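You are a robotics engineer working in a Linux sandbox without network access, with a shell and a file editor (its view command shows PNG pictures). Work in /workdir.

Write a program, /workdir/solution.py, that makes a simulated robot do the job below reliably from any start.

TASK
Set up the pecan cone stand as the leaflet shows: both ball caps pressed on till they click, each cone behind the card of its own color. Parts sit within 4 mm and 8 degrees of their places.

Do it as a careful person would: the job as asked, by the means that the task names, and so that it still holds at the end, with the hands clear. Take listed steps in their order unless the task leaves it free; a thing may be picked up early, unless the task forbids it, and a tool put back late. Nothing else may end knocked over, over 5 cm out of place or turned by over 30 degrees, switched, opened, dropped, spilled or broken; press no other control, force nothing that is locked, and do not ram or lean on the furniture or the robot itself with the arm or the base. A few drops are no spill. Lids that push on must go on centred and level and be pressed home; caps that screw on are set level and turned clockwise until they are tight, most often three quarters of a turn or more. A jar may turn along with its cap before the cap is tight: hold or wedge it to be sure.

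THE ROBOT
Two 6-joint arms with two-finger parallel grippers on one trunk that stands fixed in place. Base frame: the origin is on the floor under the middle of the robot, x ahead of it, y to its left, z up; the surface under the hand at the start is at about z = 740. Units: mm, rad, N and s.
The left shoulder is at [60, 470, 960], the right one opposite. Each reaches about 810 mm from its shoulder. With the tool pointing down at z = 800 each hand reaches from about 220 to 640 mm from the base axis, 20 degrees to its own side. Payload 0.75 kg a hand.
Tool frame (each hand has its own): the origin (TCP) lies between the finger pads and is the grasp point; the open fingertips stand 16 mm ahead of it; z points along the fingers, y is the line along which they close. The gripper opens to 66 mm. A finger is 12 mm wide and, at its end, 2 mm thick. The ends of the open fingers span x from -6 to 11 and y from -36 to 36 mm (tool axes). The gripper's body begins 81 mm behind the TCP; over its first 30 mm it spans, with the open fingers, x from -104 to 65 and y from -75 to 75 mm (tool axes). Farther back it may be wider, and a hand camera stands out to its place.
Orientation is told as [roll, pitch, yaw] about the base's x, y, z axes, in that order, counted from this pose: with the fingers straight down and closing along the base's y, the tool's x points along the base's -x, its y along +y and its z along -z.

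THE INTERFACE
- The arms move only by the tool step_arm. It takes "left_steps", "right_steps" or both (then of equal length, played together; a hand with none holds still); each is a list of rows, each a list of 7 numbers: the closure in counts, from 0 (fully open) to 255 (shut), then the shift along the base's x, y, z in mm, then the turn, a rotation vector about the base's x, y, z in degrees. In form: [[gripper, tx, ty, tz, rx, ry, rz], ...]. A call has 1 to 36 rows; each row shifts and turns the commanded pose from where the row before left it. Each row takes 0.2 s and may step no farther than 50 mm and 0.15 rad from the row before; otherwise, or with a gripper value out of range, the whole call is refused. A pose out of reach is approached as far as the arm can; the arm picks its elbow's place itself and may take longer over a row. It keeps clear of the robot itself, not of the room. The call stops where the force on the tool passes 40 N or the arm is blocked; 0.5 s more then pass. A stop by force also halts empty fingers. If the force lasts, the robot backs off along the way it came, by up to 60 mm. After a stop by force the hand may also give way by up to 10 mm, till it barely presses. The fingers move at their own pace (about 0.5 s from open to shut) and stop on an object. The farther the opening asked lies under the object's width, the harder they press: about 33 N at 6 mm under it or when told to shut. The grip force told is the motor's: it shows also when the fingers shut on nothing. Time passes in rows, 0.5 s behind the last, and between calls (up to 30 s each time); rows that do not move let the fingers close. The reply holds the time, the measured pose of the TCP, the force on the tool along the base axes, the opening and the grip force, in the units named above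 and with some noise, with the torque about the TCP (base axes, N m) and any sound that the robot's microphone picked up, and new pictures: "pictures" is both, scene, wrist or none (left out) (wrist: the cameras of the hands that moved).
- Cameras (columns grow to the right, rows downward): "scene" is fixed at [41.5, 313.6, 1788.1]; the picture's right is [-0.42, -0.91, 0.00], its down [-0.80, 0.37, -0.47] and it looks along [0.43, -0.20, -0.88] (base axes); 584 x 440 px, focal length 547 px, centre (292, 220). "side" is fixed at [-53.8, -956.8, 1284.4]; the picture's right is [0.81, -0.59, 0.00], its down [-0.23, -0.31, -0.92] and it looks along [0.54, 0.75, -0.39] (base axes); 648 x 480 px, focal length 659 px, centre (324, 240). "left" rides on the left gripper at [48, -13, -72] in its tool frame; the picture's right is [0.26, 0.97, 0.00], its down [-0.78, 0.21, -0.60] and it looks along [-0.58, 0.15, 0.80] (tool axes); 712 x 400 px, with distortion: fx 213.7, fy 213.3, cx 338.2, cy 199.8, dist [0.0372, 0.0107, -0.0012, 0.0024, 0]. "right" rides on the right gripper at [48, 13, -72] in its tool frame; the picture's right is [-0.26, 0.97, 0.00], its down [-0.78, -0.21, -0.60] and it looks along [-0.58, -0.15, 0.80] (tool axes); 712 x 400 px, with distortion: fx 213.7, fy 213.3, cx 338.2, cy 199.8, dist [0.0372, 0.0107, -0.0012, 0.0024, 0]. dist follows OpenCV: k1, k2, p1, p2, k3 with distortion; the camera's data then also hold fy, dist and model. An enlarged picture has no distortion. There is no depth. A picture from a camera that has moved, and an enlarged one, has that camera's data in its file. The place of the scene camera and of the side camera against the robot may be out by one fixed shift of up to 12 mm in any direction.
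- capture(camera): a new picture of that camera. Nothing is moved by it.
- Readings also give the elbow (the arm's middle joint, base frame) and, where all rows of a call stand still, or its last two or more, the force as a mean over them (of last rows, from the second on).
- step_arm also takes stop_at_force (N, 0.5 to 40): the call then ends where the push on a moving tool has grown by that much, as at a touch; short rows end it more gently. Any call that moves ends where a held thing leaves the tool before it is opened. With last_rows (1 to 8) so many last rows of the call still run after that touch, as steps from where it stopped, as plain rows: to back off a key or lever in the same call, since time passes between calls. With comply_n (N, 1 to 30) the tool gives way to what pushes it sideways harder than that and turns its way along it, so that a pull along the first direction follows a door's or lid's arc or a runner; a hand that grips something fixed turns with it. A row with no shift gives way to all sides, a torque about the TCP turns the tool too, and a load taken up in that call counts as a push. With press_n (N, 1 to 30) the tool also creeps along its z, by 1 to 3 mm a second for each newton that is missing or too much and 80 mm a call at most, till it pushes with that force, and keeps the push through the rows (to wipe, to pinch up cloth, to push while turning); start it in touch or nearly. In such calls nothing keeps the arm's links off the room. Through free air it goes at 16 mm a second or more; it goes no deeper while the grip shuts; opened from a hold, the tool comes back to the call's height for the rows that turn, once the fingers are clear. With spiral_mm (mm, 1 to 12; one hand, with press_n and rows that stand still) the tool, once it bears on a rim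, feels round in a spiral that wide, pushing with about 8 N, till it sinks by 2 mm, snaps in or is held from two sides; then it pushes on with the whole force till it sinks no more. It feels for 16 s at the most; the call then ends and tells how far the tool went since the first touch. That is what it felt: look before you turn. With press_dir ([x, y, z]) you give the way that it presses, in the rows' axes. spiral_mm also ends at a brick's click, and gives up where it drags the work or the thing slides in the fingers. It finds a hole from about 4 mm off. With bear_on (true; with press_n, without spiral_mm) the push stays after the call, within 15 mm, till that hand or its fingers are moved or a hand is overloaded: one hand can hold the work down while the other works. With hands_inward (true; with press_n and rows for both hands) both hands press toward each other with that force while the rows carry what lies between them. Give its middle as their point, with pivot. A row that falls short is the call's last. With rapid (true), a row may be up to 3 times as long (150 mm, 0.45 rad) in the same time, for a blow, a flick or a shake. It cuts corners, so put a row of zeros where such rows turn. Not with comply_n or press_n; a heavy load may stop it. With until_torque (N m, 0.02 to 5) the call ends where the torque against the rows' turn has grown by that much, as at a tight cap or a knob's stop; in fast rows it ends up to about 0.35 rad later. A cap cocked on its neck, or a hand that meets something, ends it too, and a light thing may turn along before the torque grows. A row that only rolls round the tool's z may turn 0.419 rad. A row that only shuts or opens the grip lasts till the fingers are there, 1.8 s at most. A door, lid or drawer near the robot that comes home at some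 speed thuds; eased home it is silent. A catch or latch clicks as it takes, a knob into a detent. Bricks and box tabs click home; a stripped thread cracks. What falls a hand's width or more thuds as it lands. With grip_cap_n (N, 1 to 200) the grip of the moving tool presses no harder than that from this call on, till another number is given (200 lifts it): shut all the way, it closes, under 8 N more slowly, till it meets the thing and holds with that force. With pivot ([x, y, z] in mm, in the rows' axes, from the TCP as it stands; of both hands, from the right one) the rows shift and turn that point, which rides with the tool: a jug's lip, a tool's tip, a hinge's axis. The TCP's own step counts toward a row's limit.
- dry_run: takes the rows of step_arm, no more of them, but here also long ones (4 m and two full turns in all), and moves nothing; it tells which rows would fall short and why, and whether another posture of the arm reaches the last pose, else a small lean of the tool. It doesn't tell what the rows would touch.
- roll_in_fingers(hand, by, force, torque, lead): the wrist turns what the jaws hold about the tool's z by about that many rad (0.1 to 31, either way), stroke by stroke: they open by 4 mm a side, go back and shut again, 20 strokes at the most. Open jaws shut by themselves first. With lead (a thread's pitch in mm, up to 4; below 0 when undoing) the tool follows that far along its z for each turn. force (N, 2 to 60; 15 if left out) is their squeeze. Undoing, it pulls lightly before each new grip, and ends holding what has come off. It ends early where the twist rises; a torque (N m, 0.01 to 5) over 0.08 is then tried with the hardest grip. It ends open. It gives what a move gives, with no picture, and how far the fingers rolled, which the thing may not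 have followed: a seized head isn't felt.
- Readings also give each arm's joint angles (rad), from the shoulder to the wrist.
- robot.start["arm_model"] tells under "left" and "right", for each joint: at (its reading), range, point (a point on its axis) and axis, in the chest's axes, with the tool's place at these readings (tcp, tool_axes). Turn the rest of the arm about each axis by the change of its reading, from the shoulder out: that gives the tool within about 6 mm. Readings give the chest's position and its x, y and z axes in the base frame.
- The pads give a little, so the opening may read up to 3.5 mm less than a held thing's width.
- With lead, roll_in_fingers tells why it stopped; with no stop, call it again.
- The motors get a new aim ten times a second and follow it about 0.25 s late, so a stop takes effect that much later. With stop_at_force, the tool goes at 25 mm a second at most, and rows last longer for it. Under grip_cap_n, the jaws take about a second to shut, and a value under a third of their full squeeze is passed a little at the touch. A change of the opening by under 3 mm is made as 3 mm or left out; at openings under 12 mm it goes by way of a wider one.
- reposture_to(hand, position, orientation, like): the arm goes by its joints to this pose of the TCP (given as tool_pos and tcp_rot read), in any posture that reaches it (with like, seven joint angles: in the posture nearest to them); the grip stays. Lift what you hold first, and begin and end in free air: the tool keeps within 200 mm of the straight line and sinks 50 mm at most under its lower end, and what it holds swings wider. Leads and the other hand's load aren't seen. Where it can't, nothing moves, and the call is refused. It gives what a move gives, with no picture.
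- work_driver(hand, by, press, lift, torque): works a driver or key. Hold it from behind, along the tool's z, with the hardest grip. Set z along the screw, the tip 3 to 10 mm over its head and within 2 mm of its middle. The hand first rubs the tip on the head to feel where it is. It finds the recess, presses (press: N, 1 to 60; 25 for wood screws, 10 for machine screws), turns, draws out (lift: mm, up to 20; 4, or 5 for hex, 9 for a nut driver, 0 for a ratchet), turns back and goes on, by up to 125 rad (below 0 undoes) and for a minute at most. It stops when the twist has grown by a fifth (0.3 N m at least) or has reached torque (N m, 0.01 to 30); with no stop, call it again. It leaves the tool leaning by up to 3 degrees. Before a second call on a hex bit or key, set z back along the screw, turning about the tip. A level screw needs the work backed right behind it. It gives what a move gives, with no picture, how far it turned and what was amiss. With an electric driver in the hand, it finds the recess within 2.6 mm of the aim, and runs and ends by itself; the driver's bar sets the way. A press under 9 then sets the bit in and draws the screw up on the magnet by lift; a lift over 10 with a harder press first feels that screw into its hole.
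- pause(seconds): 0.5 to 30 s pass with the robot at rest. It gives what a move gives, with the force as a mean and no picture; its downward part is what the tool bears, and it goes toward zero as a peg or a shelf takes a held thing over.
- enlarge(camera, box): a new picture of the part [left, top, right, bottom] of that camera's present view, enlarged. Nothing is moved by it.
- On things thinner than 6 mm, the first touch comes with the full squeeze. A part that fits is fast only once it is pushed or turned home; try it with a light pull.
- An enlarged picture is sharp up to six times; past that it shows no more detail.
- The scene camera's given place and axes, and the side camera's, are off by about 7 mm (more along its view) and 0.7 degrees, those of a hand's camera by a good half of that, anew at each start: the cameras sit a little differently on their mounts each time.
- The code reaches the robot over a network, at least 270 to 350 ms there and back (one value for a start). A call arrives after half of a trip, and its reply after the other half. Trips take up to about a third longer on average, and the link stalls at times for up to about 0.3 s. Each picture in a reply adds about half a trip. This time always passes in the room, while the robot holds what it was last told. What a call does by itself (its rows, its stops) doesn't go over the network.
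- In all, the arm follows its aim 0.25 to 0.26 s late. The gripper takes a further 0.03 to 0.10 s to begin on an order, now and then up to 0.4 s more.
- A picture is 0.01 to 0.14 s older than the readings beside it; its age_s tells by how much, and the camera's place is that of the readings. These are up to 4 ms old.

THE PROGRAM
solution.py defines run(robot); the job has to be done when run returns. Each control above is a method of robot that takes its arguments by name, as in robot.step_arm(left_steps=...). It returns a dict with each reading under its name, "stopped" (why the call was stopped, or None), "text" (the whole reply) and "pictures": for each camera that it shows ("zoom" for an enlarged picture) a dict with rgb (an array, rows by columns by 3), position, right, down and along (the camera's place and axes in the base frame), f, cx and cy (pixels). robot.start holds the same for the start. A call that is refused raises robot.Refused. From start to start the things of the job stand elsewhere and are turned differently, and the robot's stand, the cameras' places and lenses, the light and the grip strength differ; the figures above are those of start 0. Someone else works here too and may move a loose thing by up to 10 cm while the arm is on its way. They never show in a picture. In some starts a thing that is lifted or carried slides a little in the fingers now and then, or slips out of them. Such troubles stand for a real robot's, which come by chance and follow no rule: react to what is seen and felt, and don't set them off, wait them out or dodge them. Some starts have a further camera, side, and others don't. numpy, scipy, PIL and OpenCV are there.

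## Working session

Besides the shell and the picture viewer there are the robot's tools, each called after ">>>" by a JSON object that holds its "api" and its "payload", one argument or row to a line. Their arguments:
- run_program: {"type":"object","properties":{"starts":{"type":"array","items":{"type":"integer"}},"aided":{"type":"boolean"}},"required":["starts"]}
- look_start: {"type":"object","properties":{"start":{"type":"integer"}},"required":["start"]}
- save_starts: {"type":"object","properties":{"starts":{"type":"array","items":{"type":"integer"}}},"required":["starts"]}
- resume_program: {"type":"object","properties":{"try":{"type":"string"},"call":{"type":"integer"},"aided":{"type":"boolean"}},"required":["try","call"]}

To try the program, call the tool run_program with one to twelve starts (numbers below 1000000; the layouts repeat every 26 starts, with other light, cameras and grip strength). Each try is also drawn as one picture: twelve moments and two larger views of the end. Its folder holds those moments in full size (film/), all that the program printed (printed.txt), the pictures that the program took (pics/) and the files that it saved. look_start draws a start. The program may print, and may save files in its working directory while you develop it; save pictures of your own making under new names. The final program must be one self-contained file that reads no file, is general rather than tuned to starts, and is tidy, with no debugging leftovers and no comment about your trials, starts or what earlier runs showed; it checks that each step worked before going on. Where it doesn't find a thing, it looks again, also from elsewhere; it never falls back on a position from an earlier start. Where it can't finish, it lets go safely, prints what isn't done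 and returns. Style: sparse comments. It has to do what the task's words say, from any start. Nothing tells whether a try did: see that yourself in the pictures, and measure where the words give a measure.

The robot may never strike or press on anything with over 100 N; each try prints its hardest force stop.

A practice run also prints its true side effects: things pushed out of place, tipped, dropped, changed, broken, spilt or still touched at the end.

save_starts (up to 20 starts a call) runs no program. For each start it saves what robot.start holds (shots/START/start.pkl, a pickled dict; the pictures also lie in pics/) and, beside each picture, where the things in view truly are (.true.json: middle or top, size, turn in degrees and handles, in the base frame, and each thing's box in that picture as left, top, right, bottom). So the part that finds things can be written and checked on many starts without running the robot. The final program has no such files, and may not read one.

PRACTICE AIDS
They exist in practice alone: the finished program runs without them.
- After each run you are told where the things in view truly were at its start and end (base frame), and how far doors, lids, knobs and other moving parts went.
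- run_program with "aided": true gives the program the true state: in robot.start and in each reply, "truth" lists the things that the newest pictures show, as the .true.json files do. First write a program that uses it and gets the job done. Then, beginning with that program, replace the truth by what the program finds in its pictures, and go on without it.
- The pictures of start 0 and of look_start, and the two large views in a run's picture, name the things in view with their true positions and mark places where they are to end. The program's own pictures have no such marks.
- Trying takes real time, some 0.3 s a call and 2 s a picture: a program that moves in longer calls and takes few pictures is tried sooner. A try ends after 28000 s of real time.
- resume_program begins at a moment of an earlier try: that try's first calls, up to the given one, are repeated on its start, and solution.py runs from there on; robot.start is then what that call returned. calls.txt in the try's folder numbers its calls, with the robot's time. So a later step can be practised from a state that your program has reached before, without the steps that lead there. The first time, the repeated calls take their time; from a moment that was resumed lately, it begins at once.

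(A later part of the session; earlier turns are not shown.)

```bash
cd /workdir && cat src/j_job.py
```

```text
# ---------------------------------------------------------------- the job

# for each kind: how deep it goes onto or into its place, how well it has to be lined up, and its play when there
FITS = {"board": (10, 0.8, spread((0.4, 0.5, 0.3), (0.2, 0.6, 0.3))),
        "shelf": (22, 1.0, spread((0.8, 0.5, 0.4), (0.3, 0.2, 0.3))),
        "cap": (12, 0.9, spread((0.8, 0.6, 1.0), 0.1)),
        "cone": (73, 1.0, spread((0.8, 0.8, 1.0), (2.0, 2.0, 0.1))),
        "post": (12, 0.9, spread((0.8, 0.6, 0.5), (0.6, 0.6, 0.1))),
        "sign": (14, 1.0, spread((1.2, 0.8, 0.5), (1.0, 0.2, 0.4))),
        "card": (7, 0.8, spread((0.4, 0.4, 0.7), (2.5, 0.5, 0.5)))}
# the cones leave no room for the hand right above a card, so it goes in leaning forward, till the slot has pried it
# somewhat upright in the fingers, and drops the last bit
CARD_LEAN, CARD_PRY, CARD_DROP = rad(13), rad(4.5), 3.0


class Place:
    """Where a part belongs: on a point of one or two parts that are put up before it."""

    def __init__(self, name, kind, paint, *bearers):
        self.name, self.kind, self.paint, self.bearers, self.thing = name, kind, paint, bearers, None
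        self.seat = at(*np.mean([apply(place.seat, point) for place, point in bearers], 0)) if bearers else np.eye(4)
        self.ground = bearers[0][0].ground if bearers else self

    def goal(self):
        points = [apply(place.thing.T, point) for place, point in self.bearers]
        along = points[1] - points[0] if len(points) == 2 else self.bearers[0][0].thing.T[:3, 0]
        return at(*np.mean(points, 0), np.arctan2(along[1], along[0]))

    def entry(self):
        return self.goal() @ pose(rx(CARD_LEAN), CARD_DROP * Z) if self.kind == "card" else self.goal()

    def surroundings(self):
        return surroundings(Thing(self.kind, T=raised(self.goal(), FITS[self.kind][0] / 2)), 30)

    def holds(self, thing, slack=1.0):
        """Whether a thing sits well in this place."""
        point, lean = (np.array([0, 0, 5.0]), 9) if self.kind == "card" else (thing.shape.middle, 5)
        off = norm(apply(thing.T, point) - apply(self.goal(), point))
        high = abs(apply(thing.T, thing.shape.ends)[:, 2] - self.goal()[2, 3]).max()
        return off < 3.2 * slack and high < 2.8 * slack and (deg(tilt_of(thing.T)) < lean * slack or self.kind == "cap")


def leaflet_steps():
    """The base, and the places in the order of the leaflet."""
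    base, ends = Place("base", "base", None), (("left", -END), ("right", END))
    rows = [(paint, COLOURS[paint]) for paint in ("blue", "green", "red")]
    boards = [Place(f"{end} end board", "board", None, (base, (u, 14, 6))) for end, u in ends]
    on_boards = lambda name, kind, point: [Place(f"{end} {name}", kind, None, (board, point))
                                           for (end, _), board in zip(ends, boards)]
    front = Place("front shelf", "shelf", None, *((board, (0, -36, 82)) for board in boards))
    back = Place("back shelf", "shelf", None, *((board, (0, 36, 110)) for board in boards))
    caps, posts = on_boards("ball cap", "cap", (0, -36, 92)), on_boards("sign post", "post", (0, 36, 120))
    cones = lambda row, shelf: [Place(f"{paint} {row} cone", "cone", paint, (shelf, (u, 0, -63))) for paint, u in rows]
    sign = Place("sign", "sign", None, *((post, (0, 0, 71)) for post in posts))
    cards = [Place(f"{paint} card", "card", paint, (base, (u, -72, 6))) for paint, u in rows]
    return base, [*boards[::-1], front, back, *caps, *cones("back", back), *posts, sign, *cones("front", front), *cards]


class Job(Handler):
    def __init__(self, robot):
        super().__init__(robot)
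        self.ground, self.places = leaflet_steps()
        self.troubles = 0

    @property
    def base(self):
        return self.ground.thing

    def left_at(self, place):
        return [t for t in self.things if t.on is self.base and t.seat is place.seat]

    def parts_for(self, place):
        """The parts that may be taken up for a place: the one that sits badly there, or else the loose ones."""
        if any(other.thing for other in self.places for bearer, _ in other.bearers if bearer is place):
            return []
        used = [t for t in self.family(self.base) if not t.fallen] + [other.thing for other in self.places]
        return self.left_at(place) or [t for t in self.all(place.kind, place.paint) if t not in used and self.family(t) == [t]]

    def site_cost(self, poses):
        """How hard it would be to put the stand up with its base at each of the poses."""
        rack = self.all("rack")[0]
        near = min(self.arms.values(), key=lambda arm: norm(shoulder(arm.side) - rack.middle))
        overhang = self.edge - footprint(self.base, poses)[..., 0].min(1)
        costs = np.where((overhang < 55) & (poses[:, 0, 3] < 480), np.maximum(overhang, 0) / 60, np.inf)
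        for place in self.places:
            if place.kind in ("board", "card", "shelf", "sign") and np.isfinite(costs).any():
                arm, grips, ok = near if place.kind in ("board", "card") else self.other(near), LIFTS[place.kind], costs < 9
                costs[ok] += Stances(self, arm, None, poses[ok] @ place.seat, grips, grips.rise).best.min(1)
                costs[~ok] = np.inf
        return costs

    def bring_base(self):
        """Does the next move that gets the base to where both arms can work on it; tells whether it is there."""
        self.empty_hands()
        if not self.all("base") or not self.all("rack"):
            raise Trouble("the base or the rack of parts isn't to be found")
        self.ground.thing = self.all("base")[0]
        movable = [t for t in self.things if t.kind in ("shelf", "cap", "cone")]
        way = self.way_over_table(self.base, self.site_cost, movable)
        if way is None:
            raise Trouble("there is no way to get the base within reach")
        if len(way) == 1:
            return True
        prints = footprint(self.base, way[1:])
        blocking = [t for t in movable if floor_room(prints, [t]).min() < 10]
        if not blocking:
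            if not self.slide(self.base, way):
                raise Trouble("there is no hold to slide the base by")
            return False
        plans = []
        for thing in [self.family(t)[-1] for t in blocking]:
            place = next(p for p in self.places[::-1] if p.kind == thing.kind and p.paint in (None, thing.paint))
            stops = self.stops(thing, keep_clear=[Thing("base", T=T) for T in way])
            plans.append((self.by_table(self.starts(thing), stops, self.stances(thing, [way[-1] @ place.seat])), thing))
        plan, thing = min(plans, key=lambda some: some[0][0])
        if not self.shift(thing, LIFTS[thing.kind], plan) and not any(self.make_handy(t, None) for _, t in plans):
            raise Trouble(f"the {thing} can't be got out of the way of the base")
        return False

    def fill(self, place):
        """Does the next move that gets a part to its place; tells whether it is there."""
        if self.base not in self.things:
            raise Trouble("the stand isn't to be found")
        holders = lambda: [arm for arm in self.arms.values() if arm.held]
        if len(holders()) != 1 or self.troubles % 2 == 0:
            self.empty_hands()
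            if place.kind == "card":
                self.name_cards()
            if self.already_there(place):
                return True
            parts = self.parts_for(place)
            astray = [t for t in parts if t.fallen or toppled(t)]
            free = all(gap(t, Thing(place.kind, T=place.goal()), 1) > 0 for t in astray)
            if not (self.fetch(astray, place) or free and self.fetch([t for t in parts if t not in astray], place)):
                raise Trouble(f"no part can be got to the place of the {place.name}")
        return any(self.put_up(arm, place) for arm in holders())

    def name_cards(self):
        """Tells the cards apart by the hues in which they show; one that has hardly shown is looked at first."""
        cards = [card for card in self.all("card") if not card.paint]
        for card, turn, arm in product(cards, (-90, 90), self.arms.values()):
            if sum(map(len, card.tones)) < 120:
                heading = deg(yaw_of(card.T)) + turn
                with suppress(Trouble):
                    self.travel(arm, pointing(card.middle + rz(rad(heading)) @ [-90, 0, 130], heading))
                    self.look([arm.name], surroundings(card, 60), {card: 2})
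        hues = {card: np.median(np.vstack([np.zeros(3), *card.tones]), 0) for card in cards}
        for paint, tint in (("red", Y), ("blue", Z), ("green", -Y - Z))[:len(hues)]:
            card = max(hues, key=lambda card: hues[card] @ tint)
            card.paint = paint
            del hues[card]

    def already_there(self, place):
        """Has a close look at what was left at a place or fell into it; tells whether that sits well."""
        for thing in self.all(place.kind, place.paint):
            if thing.fallen and place.holds(thing, 1.5):
                self.leave(thing, place)
        for thing in self.left_at(place):
            stances = self.stances(thing, [place.entry()])
            cost, arm, hold, _ = self.direct(stances, stances)
            if cost < np.inf:
                arm.set_fingers(LIFTS[thing.kind].opening)
                self.travel(arm, raised(place.entry() @ hold, LIFTS[thing.kind].rise))
                if self.settle(arm, place, thing):
                    return True
        return False

    def ends(self, thing, place, grips=None):
        return self.stances(thing, [place.entry()], grips, FITS[place.kind][0] + 8)

    def fetch(self, parts, place):
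        """Gets one of the parts into a hand that can put it in its place, or a step nearer to that; tells whether it could."""
        plans = [(*self.direct(self.starts(t, grips), self.ends(t, place, grips)), t, grips) for t in parts for grips in lifts(t)]
        if any(plan[0] < np.inf for plan in plans):
            _, arm, hold, _, thing, grips = min(plans, key=lambda plan: plan[0])
            self.take(arm, thing, hold, grips)
            return True
        ways = self.pass_on, self.turn_round, self.clear_away, self.reach_for, self.make_handy
        return any(way(thing, place) for way in ways[::1 if self.troubles < 4 else -1] for thing in parts)

    def pass_on(self, thing, place):
        """Takes a thing up and hands it to the other arm."""
        return any(self.relay(thing, self.starts(thing, grips), self.ends(thing, place)) for grips in lifts(thing))

    def turn_round(self, thing, place):
        """Lays a thing down where it can be taken with a hold that suits its place."""
        plan = lambda grips: self.by_table(self.starts(thing, grips), self.stops(thing, grips), self.ends(thing, place, grips))
        return thing.kind != "card" and any(self.shift(thing, grips, plan(grips)) for grips in lifts(thing))

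    def clear_away(self, thing, place):
        """Lays a thing that has fallen awkwardly flat on a free part of the table, within reach of the arm that needs it."""
        if not (thing.fallen or toppled(thing)):
            return False
        poses, extra = self.free_spots(thing)
        ends = self.ends(thing, place)[::-1 if toppled(thing) else 1]
        extra += np.min([some.best.min(1) + end.least() for some, end in zip(self.stances(thing, poses, lifts(thing)[0]), ends)], 0)
        plan = lambda grips: self.direct(self.starts(thing, grips), self.stances(thing, poses, grips, extra=extra))
        return any(self.shift(thing, grips, plan(grips)) for grips in lifts(thing) + SPARE.get(thing.kind, []))

    def reach_for(self, thing, place):
        """Tips a far sign into the fingers of one arm and hands it to the other."""
        if thing.kind != "sign" or toppled(thing):
            return False
        options = [(self.stances(thing, [thing.T @ tip], FAR_OFF, slant=0.9), tip) for tip in TIPS]
        options.sort(key=lambda option: min(some.best.min() for some in option[0]))
        ends = self.ends(thing, place)
        return any(self.relay(thing, starts, ends, tip) for starts, tip in options)

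    def make_handy(self, thing, _):
        """Slides a thing that lies too far off or too close to the robot to be lifted."""
        def worth(poses):
            costs = np.min([some.best.min(1) for some in self.stances(thing, poses)], 0)
            return np.where(footprint(thing, poses)[..., 0].min(1) > PLATFORM + 65, 3 * costs, np.inf)

        if thing.kind not in SLIDES or thing.on is not None or thing.fallen or toppled(thing):
            return False
        way = self.way_over_table(thing, worth)
        return way is not None and self.slide(thing, way)

    def put_up(self, arm, place):
        thing, ground, (depth, tolerance, _) = arm.held, place.ground.thing, FITS[place.kind]
        thing.berths.append(place.goal())
        self.best_stance(arm, [place.entry()], depth + 8)
        tool = lambda height: raised(place.entry(), height) @ inv(arm.grip)
        self.travel(arm, tool(depth + 15))
        self.watch_held(arm, place.surroundings(), [ground])
        if self.crowding(arm, thing, tool(0), arm.grips, 0) == np.inf:
            raise Trouble(f"the {thing} sits awkwardly in the fingers")
        if place.kind == "cone":
            depth = 25
            arm.move(tool(depth + 20), speed=8)
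        ends = lambda: apply(arm.grip, thing.shape.ends)
        under = lambda height: arm.miss(tool(height), ends())[:, 2]
        look = lambda: self.watch_held(arm, place.surroundings(), [ground], 2)
        arm.snapped = entered = False
        for attempt in range(18):
            self.line_up(arm, lambda: tool(depth + 3), ends(), tolerance, look=look if entered or attempt % 3 == 0 else None)
            arm.move(tool(depth - (4.5 if place.kind == "card" else 6)), speed=2.5)
            entered = under(depth).min() > 2.2
            if entered and self.seat(arm, place, look):
                break
            for _ in range(3):
                arm.move(raised(arm.T, 3 + max(under(depth + 3).max(), 3)), speed=4)
                if under(depth + 3).max() < 0:
                    break
        else:
            raise Trouble(f"the {thing} doesn't go in")
        self.leave(thing, place)
        self.let_go(arm)
        thing.fast = place.kind == "cap" and arm.snapped
        return self.settle(arm, place, thing)

    def leave(self, thing, place):
        depth, _, play = FITS[place.kind]
        thing.sit(place.ground.thing, place.seat, play, (0, 0, depth))
        thing.rest = 0
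        if place.kind in ("cap", "card"):
            thing.T = place.goal()

    def seat(self, arm, place, look):
        """Takes a part that has entered its place on down; tells whether it may be let go."""
        thing, goal = arm.held, place.goal()
        if place.kind == "cone":
            arm.move(raised(goal, 1) @ inv(arm.grip), speed=5)
            return True
        if place.kind == "card":
            pried = arm.grip @ twist(np.r_[0, 0, 0, -CARD_PRY * X], thing.pivot)
            arm.move(raised(place.entry(), -1) @ pose(rx(-CARD_PRY)) @ inv(pried), speed=3)
            look()
            return place.holds(thing, 2.8)
        arm.move(raised(goal, -2) @ inv(arm.grip), speed=5)
        if place.kind == "cap":
            if arm.snapped or place.holds(thing, 1.15) and self.press_home(arm, (9, 13, 16, 19)):
                return True
            look()
            # a cap that is half way down its peg rights itself when it is let go
            off = thing.middle - apply(place.goal(), thing.shape.middle)
            return norm(off[:2]) < 5 and -3.5 < off[2] < 7
        for force in (4, 7, 11):
            arm.push(force, force, force, 0, 0)
            if thing.T[2, 3] < goal[2, 3] + 1:
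                break
        look()
        return place.holds(thing, 1.3)

    def settle(self, arm, place, thing):
        """Looks at a part that was left at its place, and presses a cap that hasn't clicked; tells whether it sits well."""
        sure, = self.look([arm.name, *self.fixed], place.surroundings(), {thing: 3})
        if sure < 0.45 and not thing.fast:
            if sure < 0.3:
                self.lose(thing)
            raise Trouble(f"the {thing} isn't to be seen at its place")
        if place.kind == "cap" and not thing.fast:
            self.press_cap(arm, place, thing)
        if thing.fast or place.holds(thing):
            place.thing = thing
        return place.thing is not None

    def press_home(self, arm, forces):
        """Bears down harder and harder till a cap snaps on, or the fingers slide; tells whether it snapped."""
        lowest = arm.T[2, 3] - 4.5
        with suppress(Trouble):
            for force in forces:
                if arm.snapped or arm.T[2, 3] < lowest or arm.load > 26:
                    break
                arm.push(force, force, force)
        arm.push(0, 0)
        return arm.snapped

    def press_cap(self, arm, place, cap):
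        """Presses a cap that sits on its peg with the tips of the fingers."""
        arm.set_fingers(7)
        arm.snapped, R = False, arm.T[:3, :3]
        tool = lambda height: pose(R, apply(place.goal(), (0, 0, 23 + height)) - R @ TIP)
        for _ in range(3):
            self.line_up(arm, lambda: tool(7), [TIP], 1.0)
            arm.move(tool(-1), speed=2.5)
            self.press_home(arm, (9, 13, 16, 19, 22))
            arm.move(raised(arm.T, 25), speed=10)
            cap.fast = arm.snapped
            self.sight([arm.name, *self.fixed], place.surroundings(), {cap: 3, self.base: 3})
            if cap.fast or not place.holds(cap):
                break

    def set_aside(self, arm):
        """Lays the held thing on the table; what doesn't stand by itself goes back into the rack."""
        thing, rack = arm.held, Place("rack", "rack", None)
        if thing.kind in ("board", "card") and not toppled(thing) and self.all("rack"):
            rack.thing = self.all("rack")[0]
            self.put_up(arm, Place("rack", thing.kind, thing.paint, (rack, thing.home)))
        else:
            poses, extra = self.free_spots(thing)
            self.lay(arm, self.best_stance(arm, poses, 0, extra))

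    def put_down(self, arm):
        """Lowers the held thing onto a free part of the table, however it sits in the fingers."""
        thing, T = arm.held, self.parks[arm.name]
        P = apply(T, np.vstack([apply(arm.grip, thing.shape.wires), TIP]))
        for spot in self.free_spots(thing)[0][::50]:
            with suppress(Trouble):
                if arm.held and not arm.has_dropped:
                    self.travel(arm, at(*spot[:2, 3] - P[:, :2].mean(0), TABLE + 25 - P[:, 2].min()) @ T)
                    arm.move(raised(arm.T, -23), speed=4)
                    self.lose(thing)
                    self.let_go(arm)

    def empty_hands(self):
        for arm in [arm for arm in self.arms.values() if arm.held]:
            try:
                self.set_aside(arm)
            except Trouble:
                self.back_off(arm)
                if arm.held:
                    self.put_down(arm)
                raise

    def persist(self, move, *arguments):
        """Repeats a move, recovering from what goes wrong, till it tells that its step is done."""
        self.troubles, self.setbacks, upset = 0, [], False
        for _ in range(20):
            try:
                if upset:
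                    self.recover()
                upset = False
                if move(*arguments):
                    return
            except (Trouble, self.robot.Refused) as trouble:
                print(f"{trouble}; looking again")
                self.troubles, upset = self.troubles + 1, True
                self.setbacks += [arm.T for arm in self.arms.values()]
                if self.troubles > 8:
                    raise
        raise Trouble("many moves led nowhere")

    def inspect(self):
        """Looks the stand over from its front, and frees the places whose parts are amiss; tells whether none is."""
        arm = min(self.arms.values(), key=lambda arm: apply(inv(self.base.T), shoulder(arm.side))[1])
        self.park(self.other(arm))
        toward = deg(yaw_of(self.base.T)) + 90
        for back, height, lean in ((380, 250, 60), (330, 270, 55), (260, 250, 45), (160, 260, 20)):
            with suppress(Trouble):
                self.travel(arm, pointing(apply(self.base.T, (0, -back, height)), toward, lean, toward))
                break
        P = round_about(self.base.T[:3, 3], 130, 245)
        views = [self.snap(camera, P) for camera in (arm.name, *self.fixed)]
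        self.park(arm)
        views += [self.snap(camera, P) for camera in self.fixed]
        self.fit(views, {self.base: 2})
        amiss = []
        for place in self.places:
            thing = place.thing
            others = [t for t in self.things if t is not thing]
            sure = support([Trace(view, [thing], others) for view in views])
            if not place.holds(thing, 1.2) if sure > 0.4 else share_shown(views, [thing], others) > 0.3:
                amiss.append(place)
        for place in amiss:
            print(f"the {place.name} seems out of place")
            place.thing = None
        return not amiss

    def assemble(self):
        self.persist(self.survey)
        self.persist(self.bring_base)
        for _ in range(3):
            for place in self.places:
                if not place.thing:
                    self.persist(self.fill, place)
            if self.inspect():
                return

    def stand_down(self):
        """Lets go of everything and gets the hands clear."""
        for move in (self.back_off, self.set_aside, self.put_down, self.park):
            for arm in self.arms.values():
                if arm.held or move in (self.back_off, self.park):
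                    with suppress(Trouble, self.robot.Refused):
                        move(arm)


def run(robot):
    job = Job(robot)
    try:
        job.assemble()
    except (Trouble, robot.Refused) as trouble:
        print(f"giving up: {trouble}")
        job.stand_down()
    undone = [place.name for place in job.places if not place.thing]
    undone += [f"the click of the {p.name}" for p in job.places if p.kind == "cap" and p.thing and not p.thing.fast]
    print("not done: " + ", ".join(undone) if undone else "the stand is set up")
```

```bash
cd /workdir && cat src/h_plan.py
```

```text
# ---------------------------------------------------------------- holds

def pinch(point, closing, approach):
    R = np.column_stack([np.cross(closing, approach), closing, approach])
    return pose(R, point - R @ TIP)


class Grips:
    """The ways to hold a kind of thing, as tool poses in its frame; turns leave the thing looking the same."""

    def __init__(self, kind, closing, width, opening, rise, points, leans, turns=1, past=0.0, force=200, ups=(Z,)):
        self.closing, self.width, self.opening, self.rise, self.force = closing, width, opening, rise, force
        self.turns = np.array([at(yaw=2 * np.pi * k / turns) for k in range(turns)])
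        hand, thing = arm_bodies(1)[2], Thing(kind)
        half = thing.shape.box_half @ abs(ups[0])
        # to get hold of something very thin, the fingertips have to go on down till they touch what it lies on
        self.sink = 3.3 * (half < 2)
        poses, costs = [], []
        for (point, cost), up, lean, sense in product(points, ups, rad(leans), (1, -1)):
            approach = rot(closing * lean) @ -up
            lift = 5 * abs(np.sin(lean)) * ((point - thing.shape.middle) @ up + half < 4)
            hand.T = pinch(point + past * approach + lift * up, sense * closing, approach)
            if gap(hand, thing, 10) > 6:
                poses.append(hand.T)
                costs.append(cost + 0.6 * lean ** 2)
        self.poses, self.costs = np.array(poses), np.array(costs)


def both_ways(most, step):
    return np.arange(-most, most + 1, step)


LIFTS = {
    "board": Grips("board", X, 10, 22, 50, [((0, 5, 66), 0), ((0, 25, 88), 0.3), ((0, -20, 66), 0.3)], both_ways(50, 10)),
    "shelf": Grips("shelf", Y, 54, 66, 30, [((x, 0, 2.5), abs(x) / 25) for x in (-50, 0, 50)], both_ways(40, 10), turns=2),
    "cap": Grips("cap", Y, 23.6, 36, 35, [((0, 0, 10.9), 0)], range(0, 51, 10), turns=24, past=4),
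    "cone": Grips("cone", Y, 41, 58, 40, [((0, 0, 95), 0)], range(20, 111, 10), turns=24, past=5, force=12),
    "post": Grips("post", Y, 18, 32, 40, [((0, 0, 60), 0)], range(0, 91, 10), turns=24, past=5),
    "sign": Grips("sign", Y, 16, 34, 35, [((x, 0, 26), abs(x) / 40) for x in (-50, -25, 0, 25, 50)], both_ways(60, 15)),
    "card": Grips("card", Y, 2, 14, 25, [((0, 0, 35), 0)], both_ways(30, 10))}
# a sign that stands far off and across the arms' way is taken with the hand leaning over it, which tips it into the fingers
FAR_OFF = Grips("sign", Y, 16, 50, 35, [((x, 0, 26), abs(x) / 30) for x in both_ways(100, 25)], both_ways(60, 15))
TIPS = [twist(np.r_[0, 4 * np.sin(angle), 0, angle * X], 26 * Z) for angle in rad(both_ways(55, 10))]
LIFTS["sign"].turns = FAR_OFF.turns = LIFTS["shelf"].turns
# what has toppled is taken by its edges or its pegs
EDGES = {
    "board": [Grips("board", Y, 58, 66, 35, [((0, 35, 95), 0)], both_ways(45, 15), past=2.5, ups=(X, -X)),
              Grips("board", Y, 8, 24, 35, [((0, -36, 97), 1), ((0, 36, 125), 1.5)], both_ways(45, 15), past=2.5, ups=(X, -X))],
    "sign": [Grips("sign", Z, 44, 60, 35, [((x, 0, 22), abs(x) / 60) for x in (-50, 0, 50)], both_ways(45, 15), past=3, ups=(Y,))],
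    "card": [Grips("card", X, 56, 66, 25, [((0, 1.5, 16), 0)], both_ways(20, 10), force=8, ups=(Y,))]}
SLIDES = {
    "base": Grips("base", X, 10.4, 17.5, 35, [((u, v, 9), abs(v) / 200) for u in (-122.8, 122.8) for v in (-36, 0, 62)],
                  both_ways(45, 15)),
    "shelf": Grips("shelf", X, 37.5, 53, 30, [((u, 0, 3), 0) for u in (-34, 34)], both_ways(30, 15)),
    "sign": Grips("sign", Y, 16, 40, 35, [((x, 0, 24), abs(x) / 200) for x in (-112, -70, 70, 112)], both_ways(60, 15))}
# further holds, good enough to get a thing out from among others
SPARE = {"shelf": [SLIDES["shelf"], Grips("shelf", Y, 54, 66, 30, [((x, 0, 2.5), abs(x) / 50) for x in both_ways(100, 25)],
                                          both_ways(60, 15))]}


def toppled(thing):
    return thing.rest > 0 and thing.kind in EDGES


def lifts(thing):
    return EDGES[thing.kind] if toppled(thing) else [LIFTS[thing.kind]]


def strain(arm, poses, holds):
    """How near to their limits each hold on a thing at each pose brings the joints; infinite beyond them."""
    strains = []
    for some in np.array_split(poses, len(poses) // 300 + 1):
        q = inverse(arm.side, some[:, None] @ holds) - arm.errors[:6]
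        spare = np.minimum(q - LOW, HIGH - q)
        strains.append(np.where(spare.min(-1) > 0.04, 6 * (np.maximum(0.4 - spare, 0) ** 2).sum(-1), np.inf))
    return np.vstack(strains)


class Stances:
    """What it costs an arm to hold a thing at each of many poses, by grip and turn; room is checked on demand."""

    def __init__(self, cell, arm, thing, poses, grips, rise, extra=0.0, slant=0.3):
        self.cell, self.arm, self.thing, self.poses, self.grips, self.rise = cell, arm, thing, np.array(poses), grips, rise
        self.holds = grips.turns[None] @ grips.poses[:, None]
        tools = self.poses[0] @ self.holds
        fit = (abs(tools[..., 2, 1]) <= slant) & (tools[..., 2, 2] < 0.2)
        self.cost = np.full((len(poses),) + fit.shape, np.inf)
        self.cost[:, fit] = sum(strain(arm, raised(self.poses, height), self.holds[fit]) for height in (0, rise + 8)) / 2
        self.cost += 0.5 * (tools[..., 2, 1] / slant) ** 2
        self.cost += np.reshape(extra, (-1, 1, 1)) + grips.costs[:, None] / 2
        self.best, self.checked = self.cost.min(2), set()

    def hold(self, p, g):
        return self.holds[g, self.cost[p, g].argmin()]

    def confirm(self, p, g):
        """Whether the best turn for this pose and grip is known to have room; else its cost is put right."""
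        key = p, g, self.cost[p, g].argmin()
        if key in self.checked:
            return True
        self.checked.add(key)
        self.cost[key] += self.cell.crowding(self.arm, self.thing, self.poses[p] @ self.holds[key[1:]], self.grips, self.rise)
        self.best[p, g] = self.cost[p, g].min()
        return False

    def least(self):
        """The cost of the best stance that has room."""
        while self.best.min() < np.inf and not self.confirm(*np.unravel_index(self.best.argmin(), self.best.shape)):
            pass
        return self.best.min()


def resting(x, y, yaw, level=TABLE):
    """Many poses on a level."""
    T = np.zeros(np.shape(x) + (4, 4)) + at(z=level)
    T[..., 0, 0], T[..., 0, 1], T[..., 0, 3] = np.cos(yaw), -np.sin(yaw), x
    T[..., 1, 0], T[..., 1, 1], T[..., 1, 3] = np.sin(yaw), np.cos(yaw), y
    return T


def footprint(thing, poses):
    """For many poses of a thing, points that cover what it takes up of the table."""
    P = np.vstack(thing.shape.corners)
    outline = P[ConvexHull(apply(poses[0], P)[:, :2]).vertices]
    rim = np.vstack([np.linspace(a, b, int(norm(b - a) / 14) + 1, endpoint=False)
                     for a, b in zip(outline, np.roll(outline, 1, 0))])
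    P = np.vstack([rim[::k] * share + outline.mean(0) * (1 - share) for k, share in ((1, 1), (2, 0.7), (3, 0.4), (9, 0.1))])
    return P @ poses[:, :2, :3].transpose(0, 2, 1) + poses[:, None, :2, 3]


def floor_room(prints, things):
    """The least distance on the table between each footprint and the things."""
    free = np.ones((600, 400), np.uint8)
    cells = lambda P: np.round((P + [0, 900]) / 3).astype(np.int32)
    for thing in things:
        for corners in thing.shape.corners:
            cv2.fillConvexPoly(free, cv2.convexHull(cells(apply(thing.T, corners)[:, :2])), 0)
    cell = np.clip(cells(prints), 0, [399, 599])
    return 3 * np.minimum(cv2.distanceTransform(free, cv2.DIST_L2, 5), 99)[cell[..., 1], cell[..., 0]].min(-1)


# ---------------------------------------------------------------- plans

class Planner(Cell):
    """Works out which arm takes a thing how, and where it goes next."""

    def __init__(self, robot):
        super().__init__(robot)
        # tool poses at which something went wrong in the present step
        self.setbacks = []

    def crowding(self, arm, thing, tool, grips, rise):
        """What the lack of room for the open hand costs at a tool pose and above it, and what a setback there does."""
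        others, room = self.obstacles(thing)[:-1], 12.0
        least = -2.5 * (thing is arm.held)
        for height in (0, rise / 2, rise):
            q = arm.solve(raised(tool, height))
            if q is None:
                return np.inf
            room = self.room(arm, q, grips.opening, others, room)
            if room < least or any(gap(part, self.table, 20) < spare for part, spare in zip(arm.ghosts, (-2, -2, 4, 12))):
                return np.inf
        again = sum(norm(untwist(tool @ inv(T), T[:3, 3]) * [1, 1, 0.2, 100, 100, 100]) < 14 for T in self.setbacks)
        return (1 - room / 12) ** 2 + 0.8 * again

    def stances(self, thing, poses, grips=None, rise=0.0, extra=0.0, slant=0.3):
        grips = grips or LIFTS[thing.kind]
        return [Stances(self, arm, thing, poses, grips, max(rise, grips.rise), extra, slant) for arm in self.arms.values()]

    def direct(self, starts, ends):
        """The cheapest carry by one arm: cost, arm, hold, and the pose of the thing at its end."""
        for _ in range(3000):
            costs = np.array([a.best[0] + b.best for a, b in zip(starts, ends)])
            k, p, g = np.unravel_index(costs.argmin(), costs.shape)
            if costs[k, p, g] == np.inf:
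                break
            if starts[k].confirm(0, g) and ends[k].confirm(p, g):
                return costs[k, p, g], starts[k].arm, starts[k].hold(0, g), ends[k].poses[p]
        return np.inf, None, None, None

    def by_table(self, starts, stops, ends):
        """The cheapest carry to a stop from which another carry leads to the end; given like a direct one."""
        for _ in range(3000):
            first, second = (np.hstack([a.best[0] + b.best for a, b in zip(some, stops)]) for some in (starts, ends))
            costs = first.min(1) + second.min(1)
            p = costs.argmin()
            if costs[p] == np.inf:
                break
            (k, g), (j, h) = (divmod(leg[p].argmin(), leg.shape[1] // 2) for leg in (first, second))
            if starts[k].confirm(0, g) and ends[j].confirm(0, h) and stops[k].confirm(p, g) and stops[j].confirm(p, h):
                return costs[p], starts[k].arm, starts[k].hold(0, g), stops[k].poses[p]
        return np.inf, None, None, None

    def by_hand(self, thing, starts, ends):
        """The cheapest way from hand to hand: cost, giver, its hold, the pose of the thing, and the holds of both."""
        x, y, z, yaw = np.mgrid[290:400:50, -140:61:100, 1010:1071:60, 0:360:30].reshape(4, -1)
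        poses = resting(x, y, rad(yaw)) @ pose(between(UPRIGHT, RESTS[thing.kind][thing.rest][0], 0.5 * toppled(thing))[:3, :3])
        poses[:, 2, 3] = z
        given, taken = copy(starts[0].grips), copy(ends[0].grips)
        given.turns = taken.turns = given.turns[:1]
        aloft = lambda some, grips: some.best[0] + Stances(self, some.arm, thing, poses, grips, 10,
                                                           slant=0.8 if toppled(thing) else 0.3).best
        costs = np.array([aloft(starts[k], given)[:, :, None] + aloft(ends[1 - k], taken)[:, None] for k in (0, 1)])
        tips = [grips.poses[:, :3, :3] @ TIP + grips.poses[:, :3, 3] for grips in (given, taken)]
        costs[..., norm(tips[0][:, None] - tips[1], axis=2) < 40 * (not toppled(thing))] = np.inf
        for _ in range(1500):
            k, p, g, h = np.unravel_index(costs.argmin(), costs.shape)
            if costs[k, p, g, h] == np.inf:
                break
            for some, index, part in ((starts[k], g, costs[k, :, g]), (ends[1 - k], h, costs[k, :, :, h])):
                before = some.best[0, index]
                if not some.confirm(0, index):
                    part += some.best[0, index] - before
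                    break
            else:
                giver, taker, holds = starts[k].arm, ends[1 - k].arm, (given.poses[g], taken.poses[h])
                others, load = self.obstacles(thing), (thing.shape, inv(holds[0]))
                for away, before in ((0, 0), (0, 45), (60, 0)):
                    q, other = giver.solve(backed(poses[p] @ holds[0], away)), taker.solve(backed(poses[p] @ holds[1], before))
                    if q is None or other is None:
                        break
                    hands = self.hand_at(giver, q, given.width), self.hand_at(taker, other, taken.opening)
                    if min(gap(a, b, 15) for a, b in product(*hands)) < 15:
                        costs[:, :, g, h] = np.inf
                        break
                    if min(self.room(taker, other, taken.opening, giver.ghosts + others, 5),
                           self.room(giver, q, given.opening, others, 5, load)) < 5:
                        break
                else:
                    return costs[k, p, g, h], giver, starts[k].hold(0, g), poses[p], holds
                costs[k, p, g, h] = np.inf
        return np.inf, None, None, None, None

    def hand_at(self, arm, q, width):
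        arm.place(arm.ghosts, q, width)
        return arm.ghosts[:3]

    def starts(self, thing, grips=None):
        return self.stances(thing, [thing.T], grips, slant=0.8 if thing.fallen else 0.3)

    def stops(self, thing, grips=None, keep_clear=()):
        poses, extra = self.free_spots(thing, keep_clear)
        return self.stances(thing, poses, grips, extra=extra)

    def free_spots(self, thing, keep_clear=()):
        """Poses in which a thing can be laid down on the table, or a shelf on the other one, and what each costs."""
        rest, period = RESTS[thing.kind][thing.rest * toppled(thing)]
        x, y, yaw = np.mgrid[int(self.edge):660:18, -440:507:22, 0:period:15].reshape(3, -1)
        poses = resting(x, y, rad(yaw)) @ rest
        prints = footprint(thing, poses)
        room = floor_room(prints, self.obstacles(*self.family(thing))[:-1] + list(keep_clear))
        extra = np.where(room > 14, (np.maximum(45 - room, 0) / 30) ** 2, np.inf)
        extra += np.where(prints[..., 0].min(1) > self.edge + 6, 0, np.inf)
        extra += norm(poses[:, :2, 3] - thing.T[:2, 3], axis=1) / 1500
        for other in self.all("shelf") * (thing.kind == "shelf"):
            if other is not thing and self.family(other) == [other] and other.on is None:
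                # set off to one side, so that the fingers can't catch both
                tops = np.array([other.T @ at(y=y, z=10) for y in (-11, 11)])
                clear = floor_room(footprint(thing, tops), keep_clear) > 10
                poses, extra = np.vstack([poses, tops]), np.r_[extra, np.where(clear, -1.0, np.inf)]
        pick = np.argsort(extra)[:min(np.isfinite(extra).sum(), 2500)]
        if not len(pick):
            raise Trouble(f"there is no room to lay the {thing} down")
        return poses[pick], extra[pick]

    def way_over_table(self, thing, worth, movable=()):
        """Poses through which a thing can be slid to where worth, a cost of poses, is least."""
        here = np.r_[thing.T[:2, 3], yaw_of(thing.T)]
        steps = np.mgrid[-24:5, -16:17, 0:36]
        nodes = steps.reshape(3, -1).T * [15, 15, rad(10)] + here
        poses = resting(*nodes.T)
        start = np.flatnonzero(~steps.any(0).ravel())[0]
        prints = footprint(thing, poses)
        room = floor_room(prints, self.obstacles(thing, *movable)[:-1])
        toll = 1 + (np.maximum(28 - room, 0) / 8) ** 2
        for other in movable:
            toll += {"shelf": 0.3, "cap": 1.0}.get(other.kind, 4.0) * (floor_room(prints, [other]) < 14)
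        free = np.flatnonzero((room >= min(9, room[start] - 1)) & (nodes[:, 0] >= min(self.edge + 60, here[0])))
        holds = SLIDES[thing.kind].poses
        holdable = np.zeros((len(nodes), 2 * len(holds)), bool)
        holdable[free] = np.hstack([np.isfinite(strain(arm, poses[free], holds)) for arm in self.arms.values()])
        links = []
        for step in np.delete(np.mgrid[-1:2, -1:2, -1:2].reshape(3, -1).T, 13, 0):
            ahead = np.ravel_multi_index((np.array(np.unravel_index(free, steps.shape[1:])).T + step).T, steps.shape[1:],
                                         mode=("clip", "clip", "wrap"))
            ok = (holdable[free] & holdable[ahead]).any(1) & (ahead != free)
            links.append(np.c_[free, ahead, 0.02 * norm(step) * (toll[free] + toll[ahead]) / 2][ok])
        a, b, length = np.vstack(links).T
        graph = csr_array((length, (a.astype(np.int32), b.astype(np.int32))), shape=(len(nodes),) * 2)
        costs, before = dijkstra(graph, indices=start, return_predecessors=True)
        reached = np.isfinite(costs)
        costs[reached] += worth(poses[reached]) + 0.15 * toll[reached]
        costs[start] -= 0.3
        way = [costs.argmin()]
        if costs[way[0]] == np.inf:
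            return None
        while way[0] != start:
            way.insert(0, before[way[0]])
        return poses[way]
```

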